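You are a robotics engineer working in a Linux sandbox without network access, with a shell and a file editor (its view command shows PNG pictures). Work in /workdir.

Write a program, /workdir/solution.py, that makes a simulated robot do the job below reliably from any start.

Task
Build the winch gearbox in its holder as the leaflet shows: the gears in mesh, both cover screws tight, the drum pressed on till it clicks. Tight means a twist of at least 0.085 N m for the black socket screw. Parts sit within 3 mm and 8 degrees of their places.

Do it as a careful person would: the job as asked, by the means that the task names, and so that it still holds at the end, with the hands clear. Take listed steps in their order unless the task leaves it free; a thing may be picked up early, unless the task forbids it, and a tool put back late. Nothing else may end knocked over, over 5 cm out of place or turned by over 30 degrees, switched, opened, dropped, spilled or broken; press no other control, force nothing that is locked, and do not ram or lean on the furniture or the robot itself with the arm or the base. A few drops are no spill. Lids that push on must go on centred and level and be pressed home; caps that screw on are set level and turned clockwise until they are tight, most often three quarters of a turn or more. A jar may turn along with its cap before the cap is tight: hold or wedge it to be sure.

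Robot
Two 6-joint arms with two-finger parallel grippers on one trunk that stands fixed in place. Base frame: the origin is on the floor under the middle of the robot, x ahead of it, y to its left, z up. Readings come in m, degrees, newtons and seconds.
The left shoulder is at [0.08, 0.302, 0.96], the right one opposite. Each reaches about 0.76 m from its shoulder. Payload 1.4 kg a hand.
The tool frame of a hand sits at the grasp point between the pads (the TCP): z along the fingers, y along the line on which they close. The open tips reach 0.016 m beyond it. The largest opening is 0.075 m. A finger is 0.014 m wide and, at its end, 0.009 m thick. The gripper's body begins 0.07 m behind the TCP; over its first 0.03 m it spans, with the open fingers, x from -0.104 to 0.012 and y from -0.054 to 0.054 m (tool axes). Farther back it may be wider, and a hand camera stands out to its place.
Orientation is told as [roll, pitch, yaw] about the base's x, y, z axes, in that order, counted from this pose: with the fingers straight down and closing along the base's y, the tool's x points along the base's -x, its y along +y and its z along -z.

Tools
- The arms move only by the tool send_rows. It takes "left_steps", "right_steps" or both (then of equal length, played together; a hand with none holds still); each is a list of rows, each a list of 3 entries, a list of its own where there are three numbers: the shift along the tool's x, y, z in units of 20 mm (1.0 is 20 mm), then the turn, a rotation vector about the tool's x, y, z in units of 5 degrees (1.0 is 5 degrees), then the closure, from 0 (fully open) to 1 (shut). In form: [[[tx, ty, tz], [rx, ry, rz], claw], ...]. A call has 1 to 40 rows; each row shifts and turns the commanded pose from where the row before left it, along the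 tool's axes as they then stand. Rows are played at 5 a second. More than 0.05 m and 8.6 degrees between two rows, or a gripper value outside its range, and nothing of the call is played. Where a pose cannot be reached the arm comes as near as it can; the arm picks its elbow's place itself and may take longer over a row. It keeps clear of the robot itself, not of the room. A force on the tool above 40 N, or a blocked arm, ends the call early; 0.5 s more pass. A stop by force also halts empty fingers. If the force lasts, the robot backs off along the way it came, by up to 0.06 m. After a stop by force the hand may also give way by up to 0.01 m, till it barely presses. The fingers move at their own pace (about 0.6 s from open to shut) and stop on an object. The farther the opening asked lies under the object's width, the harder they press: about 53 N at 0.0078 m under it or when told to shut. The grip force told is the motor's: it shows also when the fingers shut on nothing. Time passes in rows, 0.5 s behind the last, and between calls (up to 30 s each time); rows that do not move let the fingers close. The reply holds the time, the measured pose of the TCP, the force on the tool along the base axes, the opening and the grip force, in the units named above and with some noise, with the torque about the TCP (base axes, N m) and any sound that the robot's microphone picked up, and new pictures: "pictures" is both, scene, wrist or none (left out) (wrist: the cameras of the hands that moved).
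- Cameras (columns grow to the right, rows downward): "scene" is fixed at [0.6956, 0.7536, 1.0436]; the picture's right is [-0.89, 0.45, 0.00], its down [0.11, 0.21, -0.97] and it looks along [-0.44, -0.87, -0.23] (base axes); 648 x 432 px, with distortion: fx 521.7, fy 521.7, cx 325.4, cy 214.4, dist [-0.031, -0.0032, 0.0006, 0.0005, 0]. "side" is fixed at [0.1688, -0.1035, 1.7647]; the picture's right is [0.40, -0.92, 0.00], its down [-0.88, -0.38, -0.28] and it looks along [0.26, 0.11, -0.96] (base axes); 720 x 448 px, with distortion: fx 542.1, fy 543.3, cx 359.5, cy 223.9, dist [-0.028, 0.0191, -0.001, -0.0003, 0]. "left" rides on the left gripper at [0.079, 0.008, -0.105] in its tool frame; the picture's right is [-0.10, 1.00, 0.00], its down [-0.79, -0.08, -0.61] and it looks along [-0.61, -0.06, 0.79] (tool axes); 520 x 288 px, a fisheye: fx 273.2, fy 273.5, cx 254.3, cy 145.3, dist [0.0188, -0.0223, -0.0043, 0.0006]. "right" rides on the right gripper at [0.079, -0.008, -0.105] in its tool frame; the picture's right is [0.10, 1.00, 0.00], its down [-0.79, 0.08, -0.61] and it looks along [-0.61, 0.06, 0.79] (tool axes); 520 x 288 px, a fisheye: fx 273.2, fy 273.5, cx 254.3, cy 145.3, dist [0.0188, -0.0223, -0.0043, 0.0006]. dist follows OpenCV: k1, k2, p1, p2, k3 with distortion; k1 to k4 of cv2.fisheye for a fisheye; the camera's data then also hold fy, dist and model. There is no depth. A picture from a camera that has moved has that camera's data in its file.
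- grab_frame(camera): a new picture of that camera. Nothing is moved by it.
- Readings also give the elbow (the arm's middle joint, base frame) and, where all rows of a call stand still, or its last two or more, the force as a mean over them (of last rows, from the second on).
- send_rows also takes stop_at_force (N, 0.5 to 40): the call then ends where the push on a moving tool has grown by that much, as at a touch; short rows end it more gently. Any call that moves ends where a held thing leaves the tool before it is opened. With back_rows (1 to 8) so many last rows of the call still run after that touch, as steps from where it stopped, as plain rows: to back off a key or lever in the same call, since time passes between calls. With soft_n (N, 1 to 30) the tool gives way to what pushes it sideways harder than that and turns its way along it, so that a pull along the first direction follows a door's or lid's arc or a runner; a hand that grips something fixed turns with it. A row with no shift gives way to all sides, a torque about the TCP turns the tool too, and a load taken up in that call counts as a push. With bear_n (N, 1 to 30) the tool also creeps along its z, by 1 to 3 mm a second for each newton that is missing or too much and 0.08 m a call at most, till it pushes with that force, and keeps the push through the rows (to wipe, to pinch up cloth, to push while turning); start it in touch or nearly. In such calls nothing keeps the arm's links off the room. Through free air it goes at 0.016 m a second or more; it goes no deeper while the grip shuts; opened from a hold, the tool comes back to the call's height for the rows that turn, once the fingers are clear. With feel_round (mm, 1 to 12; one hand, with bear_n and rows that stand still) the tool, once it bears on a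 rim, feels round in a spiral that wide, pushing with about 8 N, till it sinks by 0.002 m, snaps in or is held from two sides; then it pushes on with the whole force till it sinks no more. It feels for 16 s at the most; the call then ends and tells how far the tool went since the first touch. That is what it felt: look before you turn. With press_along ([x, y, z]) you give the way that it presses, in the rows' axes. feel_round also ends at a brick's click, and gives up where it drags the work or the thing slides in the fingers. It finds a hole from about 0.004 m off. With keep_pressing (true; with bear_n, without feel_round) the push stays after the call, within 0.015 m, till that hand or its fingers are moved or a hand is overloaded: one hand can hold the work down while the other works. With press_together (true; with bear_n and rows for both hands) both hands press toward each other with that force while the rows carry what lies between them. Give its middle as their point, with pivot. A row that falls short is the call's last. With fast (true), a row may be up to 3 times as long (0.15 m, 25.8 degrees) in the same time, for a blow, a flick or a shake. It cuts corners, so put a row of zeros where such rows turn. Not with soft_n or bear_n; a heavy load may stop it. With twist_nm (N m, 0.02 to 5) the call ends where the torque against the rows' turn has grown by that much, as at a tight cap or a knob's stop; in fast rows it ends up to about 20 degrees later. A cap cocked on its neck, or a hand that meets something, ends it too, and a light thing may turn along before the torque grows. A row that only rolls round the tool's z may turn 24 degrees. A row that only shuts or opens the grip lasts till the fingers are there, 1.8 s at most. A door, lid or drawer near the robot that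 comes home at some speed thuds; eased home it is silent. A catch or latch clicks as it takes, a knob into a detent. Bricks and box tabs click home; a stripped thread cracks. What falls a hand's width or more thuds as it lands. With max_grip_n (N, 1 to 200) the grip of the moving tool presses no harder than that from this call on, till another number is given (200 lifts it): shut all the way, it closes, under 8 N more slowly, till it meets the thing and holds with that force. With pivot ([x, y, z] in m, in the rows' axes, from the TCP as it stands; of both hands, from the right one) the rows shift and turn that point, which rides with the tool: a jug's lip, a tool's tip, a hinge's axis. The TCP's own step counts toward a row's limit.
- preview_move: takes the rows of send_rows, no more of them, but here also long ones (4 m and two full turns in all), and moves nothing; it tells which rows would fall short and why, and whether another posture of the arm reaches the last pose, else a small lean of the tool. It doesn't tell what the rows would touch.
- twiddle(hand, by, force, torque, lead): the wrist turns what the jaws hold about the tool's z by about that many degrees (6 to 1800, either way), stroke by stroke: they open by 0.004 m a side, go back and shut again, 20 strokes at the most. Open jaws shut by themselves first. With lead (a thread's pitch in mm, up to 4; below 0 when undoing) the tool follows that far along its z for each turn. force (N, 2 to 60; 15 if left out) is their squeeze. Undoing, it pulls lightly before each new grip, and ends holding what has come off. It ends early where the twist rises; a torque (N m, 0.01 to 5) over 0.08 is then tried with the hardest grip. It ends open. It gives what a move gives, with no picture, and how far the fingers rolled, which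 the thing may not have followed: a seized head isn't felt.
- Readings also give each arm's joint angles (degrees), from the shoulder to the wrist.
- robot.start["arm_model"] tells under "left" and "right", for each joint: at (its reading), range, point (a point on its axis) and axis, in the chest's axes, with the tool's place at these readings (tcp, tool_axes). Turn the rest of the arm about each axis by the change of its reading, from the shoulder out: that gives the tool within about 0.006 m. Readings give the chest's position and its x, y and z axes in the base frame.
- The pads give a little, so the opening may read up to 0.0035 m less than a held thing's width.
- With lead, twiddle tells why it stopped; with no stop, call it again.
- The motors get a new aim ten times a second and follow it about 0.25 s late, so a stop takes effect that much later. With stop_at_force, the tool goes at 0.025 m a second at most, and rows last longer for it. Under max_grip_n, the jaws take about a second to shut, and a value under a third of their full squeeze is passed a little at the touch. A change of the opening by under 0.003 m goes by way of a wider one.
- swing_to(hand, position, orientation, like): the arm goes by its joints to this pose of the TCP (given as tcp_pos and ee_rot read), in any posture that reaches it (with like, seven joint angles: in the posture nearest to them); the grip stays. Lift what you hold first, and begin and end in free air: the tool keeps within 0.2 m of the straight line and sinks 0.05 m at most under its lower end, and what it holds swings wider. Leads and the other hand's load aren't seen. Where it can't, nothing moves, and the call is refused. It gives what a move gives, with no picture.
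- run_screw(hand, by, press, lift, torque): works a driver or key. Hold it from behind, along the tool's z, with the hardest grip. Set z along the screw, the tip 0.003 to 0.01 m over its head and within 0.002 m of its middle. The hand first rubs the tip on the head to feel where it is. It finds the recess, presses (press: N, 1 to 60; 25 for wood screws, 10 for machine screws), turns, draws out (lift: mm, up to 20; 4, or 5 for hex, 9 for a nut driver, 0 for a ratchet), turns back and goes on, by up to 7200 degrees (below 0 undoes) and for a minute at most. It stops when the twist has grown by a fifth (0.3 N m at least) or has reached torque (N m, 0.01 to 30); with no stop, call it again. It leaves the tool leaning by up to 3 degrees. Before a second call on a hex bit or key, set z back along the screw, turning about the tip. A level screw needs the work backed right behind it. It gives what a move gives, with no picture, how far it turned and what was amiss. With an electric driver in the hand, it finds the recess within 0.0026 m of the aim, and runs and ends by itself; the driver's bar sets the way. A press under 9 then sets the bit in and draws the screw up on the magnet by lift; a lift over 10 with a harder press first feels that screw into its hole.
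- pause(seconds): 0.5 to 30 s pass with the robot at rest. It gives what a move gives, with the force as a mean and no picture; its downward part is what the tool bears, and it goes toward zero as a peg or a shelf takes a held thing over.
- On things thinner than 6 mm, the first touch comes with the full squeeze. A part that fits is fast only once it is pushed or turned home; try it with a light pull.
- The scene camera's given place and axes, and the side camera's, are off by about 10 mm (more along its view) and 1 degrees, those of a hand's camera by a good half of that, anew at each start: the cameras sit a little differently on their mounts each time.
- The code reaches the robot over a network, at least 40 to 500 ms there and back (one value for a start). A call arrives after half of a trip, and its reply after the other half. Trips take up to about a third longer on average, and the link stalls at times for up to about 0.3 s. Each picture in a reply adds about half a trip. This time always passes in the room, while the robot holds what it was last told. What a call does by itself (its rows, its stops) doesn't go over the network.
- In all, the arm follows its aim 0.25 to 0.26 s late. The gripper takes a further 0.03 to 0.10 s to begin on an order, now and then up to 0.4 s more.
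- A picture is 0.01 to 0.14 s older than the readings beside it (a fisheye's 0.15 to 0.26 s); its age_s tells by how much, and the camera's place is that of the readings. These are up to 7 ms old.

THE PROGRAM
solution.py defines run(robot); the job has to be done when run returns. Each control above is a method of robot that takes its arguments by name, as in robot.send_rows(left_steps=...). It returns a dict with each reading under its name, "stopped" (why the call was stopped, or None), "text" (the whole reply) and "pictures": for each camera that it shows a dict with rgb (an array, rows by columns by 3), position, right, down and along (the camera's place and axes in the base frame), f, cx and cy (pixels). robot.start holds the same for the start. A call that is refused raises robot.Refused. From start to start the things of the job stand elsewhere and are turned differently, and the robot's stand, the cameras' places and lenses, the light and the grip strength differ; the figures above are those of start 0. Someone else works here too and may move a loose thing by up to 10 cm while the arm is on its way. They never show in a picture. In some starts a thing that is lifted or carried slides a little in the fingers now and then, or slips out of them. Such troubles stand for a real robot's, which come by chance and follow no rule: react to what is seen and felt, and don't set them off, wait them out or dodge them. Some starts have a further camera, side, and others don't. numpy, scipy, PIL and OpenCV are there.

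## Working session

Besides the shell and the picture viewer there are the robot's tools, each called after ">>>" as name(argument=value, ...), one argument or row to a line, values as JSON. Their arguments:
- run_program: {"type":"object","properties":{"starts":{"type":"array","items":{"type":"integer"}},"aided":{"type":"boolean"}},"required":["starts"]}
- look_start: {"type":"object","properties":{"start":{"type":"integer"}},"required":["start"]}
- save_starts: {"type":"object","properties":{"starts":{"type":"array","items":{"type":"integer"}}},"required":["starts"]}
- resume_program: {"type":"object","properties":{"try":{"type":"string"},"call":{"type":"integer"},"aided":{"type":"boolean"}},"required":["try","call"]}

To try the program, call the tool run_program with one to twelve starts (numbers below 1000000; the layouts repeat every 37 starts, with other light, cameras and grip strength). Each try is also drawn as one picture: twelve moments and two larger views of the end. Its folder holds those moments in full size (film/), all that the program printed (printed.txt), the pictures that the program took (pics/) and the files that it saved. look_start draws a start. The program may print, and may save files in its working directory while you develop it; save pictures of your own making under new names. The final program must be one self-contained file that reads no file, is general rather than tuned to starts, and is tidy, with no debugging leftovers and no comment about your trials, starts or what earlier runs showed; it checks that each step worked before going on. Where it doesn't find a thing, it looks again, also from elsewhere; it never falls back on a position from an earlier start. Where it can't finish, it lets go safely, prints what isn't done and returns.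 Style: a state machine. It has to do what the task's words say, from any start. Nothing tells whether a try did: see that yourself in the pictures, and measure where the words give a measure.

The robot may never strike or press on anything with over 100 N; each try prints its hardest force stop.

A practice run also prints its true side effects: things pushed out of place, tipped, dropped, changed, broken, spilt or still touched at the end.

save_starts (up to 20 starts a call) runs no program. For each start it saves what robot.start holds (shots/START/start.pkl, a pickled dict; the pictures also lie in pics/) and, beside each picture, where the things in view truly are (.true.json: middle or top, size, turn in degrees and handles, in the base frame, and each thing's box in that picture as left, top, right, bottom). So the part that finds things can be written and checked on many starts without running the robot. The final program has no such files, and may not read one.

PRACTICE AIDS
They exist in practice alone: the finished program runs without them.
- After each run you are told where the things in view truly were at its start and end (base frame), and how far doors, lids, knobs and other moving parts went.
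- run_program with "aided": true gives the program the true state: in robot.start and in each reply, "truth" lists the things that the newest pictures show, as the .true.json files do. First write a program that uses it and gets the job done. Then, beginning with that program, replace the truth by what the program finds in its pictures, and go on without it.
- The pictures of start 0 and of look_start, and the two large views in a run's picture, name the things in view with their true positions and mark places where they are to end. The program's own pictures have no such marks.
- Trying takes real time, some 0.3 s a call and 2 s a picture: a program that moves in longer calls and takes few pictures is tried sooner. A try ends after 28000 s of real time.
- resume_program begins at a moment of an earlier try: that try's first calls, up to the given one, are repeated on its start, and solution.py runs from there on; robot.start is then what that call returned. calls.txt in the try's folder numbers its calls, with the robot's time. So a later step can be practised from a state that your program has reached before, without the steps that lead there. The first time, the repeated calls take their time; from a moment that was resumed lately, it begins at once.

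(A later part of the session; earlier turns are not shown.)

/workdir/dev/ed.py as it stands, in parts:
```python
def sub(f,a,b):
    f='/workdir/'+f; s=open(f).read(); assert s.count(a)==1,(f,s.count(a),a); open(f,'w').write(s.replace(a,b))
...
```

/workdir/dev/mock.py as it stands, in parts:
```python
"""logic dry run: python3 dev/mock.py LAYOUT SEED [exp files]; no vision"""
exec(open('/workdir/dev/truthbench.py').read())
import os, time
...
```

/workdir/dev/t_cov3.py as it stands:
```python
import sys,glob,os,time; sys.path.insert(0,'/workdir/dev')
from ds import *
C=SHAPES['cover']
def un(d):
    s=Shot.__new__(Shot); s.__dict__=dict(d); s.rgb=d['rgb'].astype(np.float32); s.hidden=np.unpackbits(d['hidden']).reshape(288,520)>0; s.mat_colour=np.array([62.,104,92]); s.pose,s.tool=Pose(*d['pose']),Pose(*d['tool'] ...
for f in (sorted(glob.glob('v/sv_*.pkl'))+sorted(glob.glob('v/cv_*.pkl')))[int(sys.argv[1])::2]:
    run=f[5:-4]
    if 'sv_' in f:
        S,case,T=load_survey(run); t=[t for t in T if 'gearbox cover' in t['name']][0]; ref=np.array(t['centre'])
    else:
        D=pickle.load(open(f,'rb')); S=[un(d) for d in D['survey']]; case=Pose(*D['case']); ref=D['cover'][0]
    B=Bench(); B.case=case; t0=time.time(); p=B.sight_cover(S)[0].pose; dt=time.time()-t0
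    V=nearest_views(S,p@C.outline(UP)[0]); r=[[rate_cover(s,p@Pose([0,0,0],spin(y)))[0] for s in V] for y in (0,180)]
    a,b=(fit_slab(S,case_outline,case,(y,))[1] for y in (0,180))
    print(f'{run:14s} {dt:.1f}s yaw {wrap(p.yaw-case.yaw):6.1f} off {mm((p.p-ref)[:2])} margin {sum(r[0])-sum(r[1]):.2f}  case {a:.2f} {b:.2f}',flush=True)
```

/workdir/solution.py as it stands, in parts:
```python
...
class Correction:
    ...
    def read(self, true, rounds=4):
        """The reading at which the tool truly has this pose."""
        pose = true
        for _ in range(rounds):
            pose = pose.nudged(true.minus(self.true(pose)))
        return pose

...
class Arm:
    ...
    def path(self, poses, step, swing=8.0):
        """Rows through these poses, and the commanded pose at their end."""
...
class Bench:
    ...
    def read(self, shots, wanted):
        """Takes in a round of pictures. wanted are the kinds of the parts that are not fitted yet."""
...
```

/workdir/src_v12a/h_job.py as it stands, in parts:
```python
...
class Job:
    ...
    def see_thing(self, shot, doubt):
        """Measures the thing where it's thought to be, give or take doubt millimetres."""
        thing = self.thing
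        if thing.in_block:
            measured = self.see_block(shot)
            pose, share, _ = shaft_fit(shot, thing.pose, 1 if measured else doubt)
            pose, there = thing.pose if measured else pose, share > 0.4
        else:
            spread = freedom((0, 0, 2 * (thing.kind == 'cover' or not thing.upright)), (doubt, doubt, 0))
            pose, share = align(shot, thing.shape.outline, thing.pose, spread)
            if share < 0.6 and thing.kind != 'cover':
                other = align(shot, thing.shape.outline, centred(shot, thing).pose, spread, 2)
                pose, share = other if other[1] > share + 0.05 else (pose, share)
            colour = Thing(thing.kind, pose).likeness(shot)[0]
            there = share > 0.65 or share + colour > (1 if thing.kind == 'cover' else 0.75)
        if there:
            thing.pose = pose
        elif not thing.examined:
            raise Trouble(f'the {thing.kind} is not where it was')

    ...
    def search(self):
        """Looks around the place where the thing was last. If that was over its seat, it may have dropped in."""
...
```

```bash
cd /workdir; export OMP_NUM_THREADS=1; (timeout 200 python3 dev/t_cov3.py 0 > /tmp/o1 2>&1 & timeout 200 python3 dev/t_cov3.py 1 > /tmp/o2 2>&1; wait); cat /tmp/o1 /tmp/o2 | cut -c1-100; (timeout 100 python3 dev/t_cov2.py cv > /tmp/o1 2>&1 & timeout 100 python3 dev/t_cov2.py ds > /tmp/o2 2>&1; wait); cat /tmp/o1 /tmp/o2
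```

```text
038_start15    6.8s yaw   -6.0 off [ 0.1 -0.1] margin 0.61  case 0.78 0.58
038_start27    6.0s yaw    1.9 off [ 0.2 -0.6] margin 0.52  case 0.88 0.64
038_start54    4.5s yaw  -28.6 off [-0.4 -0.8] margin 0.40  case 0.85 0.62
038_start65    3.7s yaw    8.2 off [ 0.2 -0.9] margin 0.36  case 0.78 0.58
039_start22    4.1s yaw    7.0 off [-0.6 -0.4] margin 0.36  case 0.89 0.62
039_start33    6.1s yaw   20.2 off [-0.5  0.1] margin 0.54  case 0.85 0.63
039_start38    6.0s yaw  -33.8 off [-0.2 -0.5] margin 0.73  case 0.84 0.61
039_start65    4.2s yaw    7.9 off [ 0.1 -0.9] margin 0.35  case 0.76 0.56
041_start12    4.5s yaw    3.2 off [ 0.3 -0.6] margin 0.51  case 0.69 0.51
041_start19    6.1s yaw  -16.6 off [-0.4  0.1] margin 0.52  case 0.83 0.58
041_start24    5.7s yaw  -26.3 off [-0.2 -0.8] margin 0.70  case 0.86 0.61
041_start29    6.8s yaw   -0.7 off [-0.3 -0.5] margin 0.40  case 0.78 0.56
042_start30    6.3s yaw  -29.0 off [-0.2 -0.7] margin 0.65  case 0.82 0.61
042_start32    6.2s yaw   -3.3 off [0.2 0. ] margin 0.69  case 0.86 0.63
043_start149   6.3s yaw  -33.7 off [-0.7 -1.1] margin 0.67  case 0.75 0.53
043_start160   5.4s yaw    3.5 off [ 0.2 -0.2] margin 0.82  case 0.84 0.65
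043_start168   4.5s yaw  -14.0 off [ 0.2 -0.3] margin 0.55  case 0.85 0.61
043_start176   3.9s yaw    6.5 off [-0.1 -0.9] margin 0.42  case 0.76 0.56
043_start179   4.0s yaw  -19.7 off [ 0.  -0.7] margin 0.36  case 0.77 0.54
043_start183   4.5s yaw   -2.4 off [0.1 0.3] margin 0.28  case 0.84 0.59
044_start100   4.6s yaw  -28.1 off [ 0. -0.] margin 0.51  case 0.87 0.62
044_start102   7.3s yaw    7.8 off [-0.2 -0.4] margin 0.42  case 0.79 0.57
044_start104   7.2s yaw  -29.1 off [-0.1 -0.3] margin 0.59  case 0.82 0.58
038_start25    7.0s yaw   -7.1 off [-0.1 -0.6] margin 0.45  case 0.79 0.59
038_start38    6.7s yaw  -33.6 off [-0.2 -0.5] margin 0.62  case 0.86 0.63
038_start58    4.6s yaw  -20.3 off [-0.6  0.3] margin 0.70  case 0.74 0.54
038_start72    4.2s yaw   -1.7 off [-0.2  0.4] margin 0.63  case 0.78 0.54
039_start27    6.1s yaw    2.0 off [ 0.2 -0.7] margin 0.47  case 0.87 0.63
039_start34    5.1s yaw  -13.9 off [-0.6 -0.9] margin 0.50  case 0.87 0.63
039_start54    6.6s yaw  -28.7 off [-0.5 -0.6] margin 0.62  case 0.83 0.61
039_start72    4.6s yaw   -2.4 off [0.2 0.4] margin 0.59  case 0.81 0.58
041_start14    5.3s yaw    5.2 off [-0.4 -0.8] margin 0.64  case 0.88 0.63
041_start20    4.5s yaw  -14.1 off [ 0.  -0.2] margin 0.46  case 0.86 0.60
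041_start26    6.9s yaw  -28.0 off [0.1 0.5] margin 0.54  case 0.85 0.62
041_start6     6.7s yaw  -28.9 off [-0.2 -0.8] margin 0.62  case 0.86 0.64
042_start31    6.9s yaw  -19.7 off [-0.1  0.3] margin 0.71  case 0.85 0.63
042_start36    6.4s yaw    1.4 off [0.  0.2] margin 0.40  case 0.88 0.67
043_start154   7.1s yaw  -28.6 off [-0.3 -0.8] margin 0.58  case 0.85 0.62
043_start162   4.8s yaw    5.2 off [-0.3 -0.9] margin 0.56  case 0.85 0.62
043_start172   4.0s yaw  -26.3 off [-0.4 -0.3] margin 0.29  case 0.70 0.49
043_start178   3.8s yaw  -29.0 off [-0.1 -0.7] margin 0.59  case 0.84 0.62
043_start180   4.0s yaw   -3.0 off [ 0.2 -1. ] margin 0.26  case 0.87 0.64
043_start184   4.1s yaw    1.8 off [ 0.5 -0. ] margin 0.20  case 0.87 0.62
044_start101   7.1s yaw    1.9 off [ 0. -0.] margin 0.35  case 0.83 0.59
044_start103   6.4s yaw   -0.7 off [-0.4 -0.1] margin 0.16  case 0.85 0.61
044_start100   [0.2 0.1] 0.1 1.7s s0.57 c0.88 h0.51 | rev OK | 1mm s0.53 c0.88 h0.49 (old 0.77) 34mm s0.36 c0.31 h0.25 (old 0.63)
044_start101   [-0.2  0.2] 0.0 2.2s s0.61 c0.88 h0.43 | rev OK | 30mm s0.46 c0.75 h0.32 (old 0.79) 27mm s0.45 c0.38 h0.09 (old 0.58)
044_start102   [0.1 0.2] 0.2 2.8s s0.52 c0.89 h0.34 | rev OK | 22mm s0.37 c0.44 h0.25 (old 0.83) 24mm s0.47 c0.73 h0.28 (old 0.69)
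044_start103   [ 0. -0.] -0.0 1.9s s0.65 c0.92 h0.55 | rev OK | 2mm s0.51 c0.91 h0.27 (old 0.82) 20mm s0.50 c0.88 h0.55 (old 1.08)
044_start104   [-0.2  0.3] -0.0 2.9s s0.50 c0.89 h0.42 | rev OK | 0mm s0.51 c0.89 h0.42 (old 0.72) 30mm s0.45 c0.85 h0.32 (old 0.79)
044_start105   [-0.2  0. ] -0.2 2.9s s0.57 c0.89 h0.49 | rev BAD | 0mm s0.59 c0.90 h0.51 (old 0.89) 14mm s0.43 c0.79 h0.44 (old 0.68)
044_start106   [-0.1  0.3] -0.3 2.9s s0.49 c0.88 h0.38 | rev BAD | 4mm s0.42 c0.85 h0.27 (old 0.71) 32mm s0.35 c0.29 h0.19 (old 0.50)
044_start107   [1.  0.1] -1.4 1.6s s0.56 c0.96 h0.00 | rev BAD | 20mm s0.36 c0.61 h0.75 (old 0.91) 36mm s0.24 c0.40 h0.80 (old 0.64)
044_start108   [0.1 0.6] 0.1 2.9s s0.70 c0.88 h0.70 | rev OK | 16mm s0.52 c0.81 h0.68 (old 0.84) 23mm s0.45 c0.42 h0.34 (old 0.50)
044_start109   [ 0.2 -0. ] -2.2 1.8s s0.68 c0.90 h0.71 | rev OK | 22mm s0.42 c0.44 h0.37 (old 0.88) 24mm s0.51 c0.35 h0.39 (old 0.47)
033_start46    [0.3 0.3] -0.1 1.6s s0.54 c0.88 h0.44 | rev OK | 8mm s0.25 c0.77 h0.31 (old 0.82) 23mm s0.33 c0.41 h0.18 (old 0.64)
033_start50    [-0.4 -0.2] -0.0 1.7s s0.66 c0.88 h0.61 | rev OK | 30mm s0.59 c0.88 h0.50 (old 0.94) 31mm s0.38 c0.44 h0.25 (old 0.74)
034_start83    [-0.1 -0.2] -0.0 2.8s s0.65 c0.88 h0.63 | rev OK | 23mm s0.44 c0.40 h0.40 (old 0.83) 31mm s0.57 c0.89 h0.37 (old 0.90)
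035_start76    [-0.5 -0.1] 0.1 1.9s s0.59 c0.90 h0.57 | rev OK | 14mm s0.45 c0.74 h0.51 (old 0.81) 24mm s0.51 c0.65 h0.24 (old 0.77)
035_start77    [-0.2  0.7] -0.1 3.0s s0.69 c0.91 h0.54 | rev OK | 0mm s0.70 c0.91 h0.51 (old 0.69) 29mm s0.57 c0.91 h0.46 (old 0.96)
035_start81    [-0.4 -0.3] -0.2 3.0s s0.65 c0.89 h0.71 | rev OK | 24mm s0.41 c0.37 h0.30 (old 0.72) 31mm s0.54 c0.81 h0.57 (old 0.72)
035_start84    [-0.7 -0.3] -0.1 3.1s s0.64 c0.89 h0.62 | rev OK | 0mm s0.66 c0.89 h0.59 (old 0.71) 24mm s0.44 c0.40 h0.21 (old 0.49)
036_start16    [ 0.1 -0.3] -0.2 2.3s s0.64 c0.91 h0.42 | rev OK | 16mm s0.55 c0.86 h0.29 (old 0.90) 24mm s0.51 c0.93 h0.17 (old 1.05)
036_start23    [-0.9  0.7] 0.1 1.6s s0.43 c0.90 h0.21 | rev BAD | 5mm s0.32 c0.84 h0.16 (old 0.81) 31mm s0.35 c0.24 h0.15 (old 0.46)
036_start27    [-0.1 -0.1] 1.5 1.8s s0.61 c0.88 h0.48 | rev OK | 15mm s0.45 c0.58 h0.16 (old 0.80) 23mm s0.34 c0.49 h0.15 (old 0.54)
```

View /tmp/c_046_start78.png

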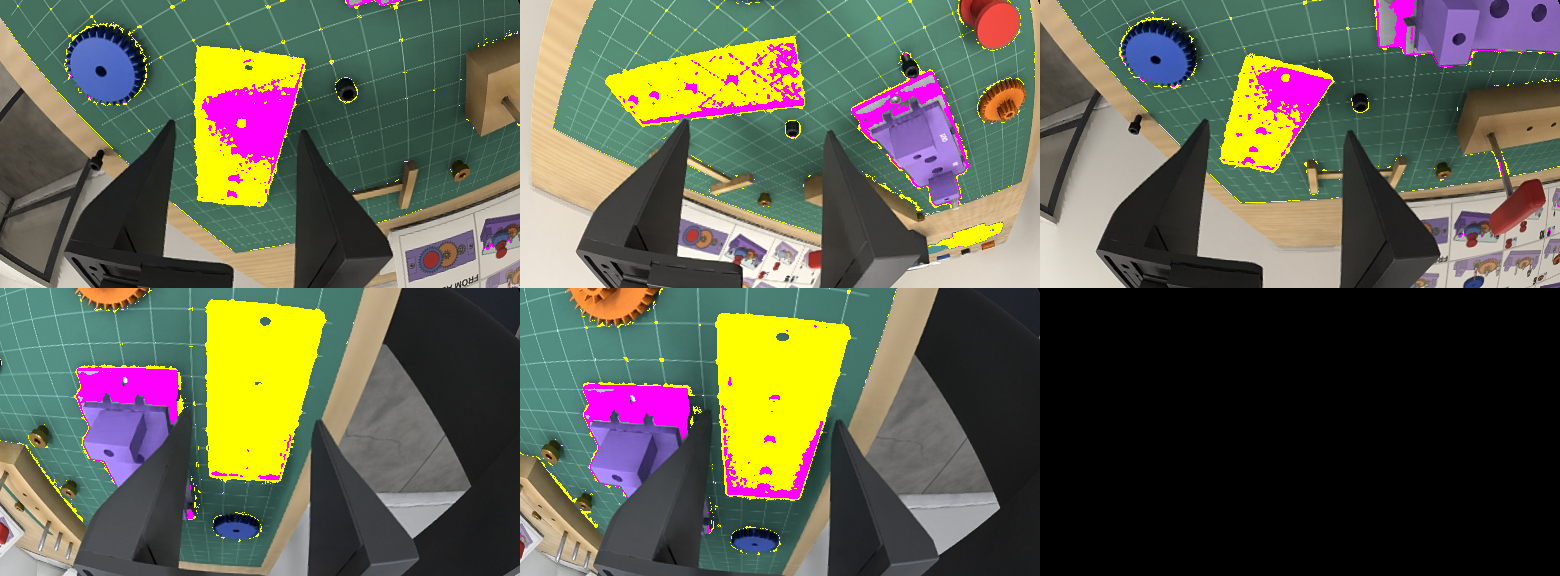

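```bash
cd /workdir; python3 - <<'E'
import sys; sys.path.insert(0,'/workdir/dev')
from ed import *
sub('src/h_job.py', "share + colour > (1 if thing.kind == 'cover' else 0.75)", "share + colour > (1.15 if thing.kind == 'cover' else 0.75)")
E
export OMP_NUM_THREADS=1; for a in "4 1" "11 2"; do timeout 70 python3 dev/mock.py $a ex/none.py 2>&1 | tail -1 & done; wait
cat src/*.py > solution.py; python3 -m py_compile solution.py && echo built; cp solution.py final_v12.py; rm -rf src_v12; cp -r src src_v12
awk 'length>120{print FNR" "length}' solution.py; wc -l solution.py
python3 - <<'E'
import ast,re,collections
s=open('/workdir/solution.py').read(); t=ast.parse(s)
words=collections.Counter(re.findall(r'[A-Za-z_]\w*',s))
for n in ast.walk(t):
    if isinstance(n,(ast.FunctionDef,ast.ClassDef)) and words[n.name]<2 and not n.name.startswith('__'): print('unused',n.name)
for n in t.body:
    if isinstance(n,ast.Assign):
        for x in ast.walk(n.targets[0]):
            if isinstance(x,ast.Name) and words[x.id]<2: print('unused',x.id)
print([l for l in s.split('\n') if re.search(r'\bopen\(|pickle|truth|imwrite|REC\b',l)])
E
head -30 solution.py
```

```text
sim 881 calls 278 real 30 left 0
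sim 925 calls 284 real 36 left 0
built
2728 solution.py
[]
"""Builds the winch gearbox in its holder, in the order of the leaflet.

The hand cameras find their own place from the grid of the cutting mat, and
that corrects the arms' readings. Each part is found by its colour, measured
by its edges, carried on a path that is checked against a model of the table
top, put in by sight and touch, and looked at again before the next step.
Lengths are in metres, angles in degrees unless a name says otherwise.
"""
import collections
import copy
import functools
import itertools

import cv2
import numpy as np

MM = 0.001
TABLE = 0.740                       # height of the table top
MAT = TABLE + 0.5 * MM              # height of the cutting mat's face
GRID = 0.020                        # pitch of the lines on the mat
UP = np.array([0.0, 0.0, 1.0])
FINGERS_DOWN = np.diag([-1.0, 1.0, -1.0])
NEXT, LAST = np.array([1, 2, 0]), np.array([2, 0, 1])
HANDS = ('left', 'right')
SIDE = {'left': 1.0, 'right': -1.0}


class Trouble(Exception):
    """A step did not go as it should; the text says what was seen or felt."""
```

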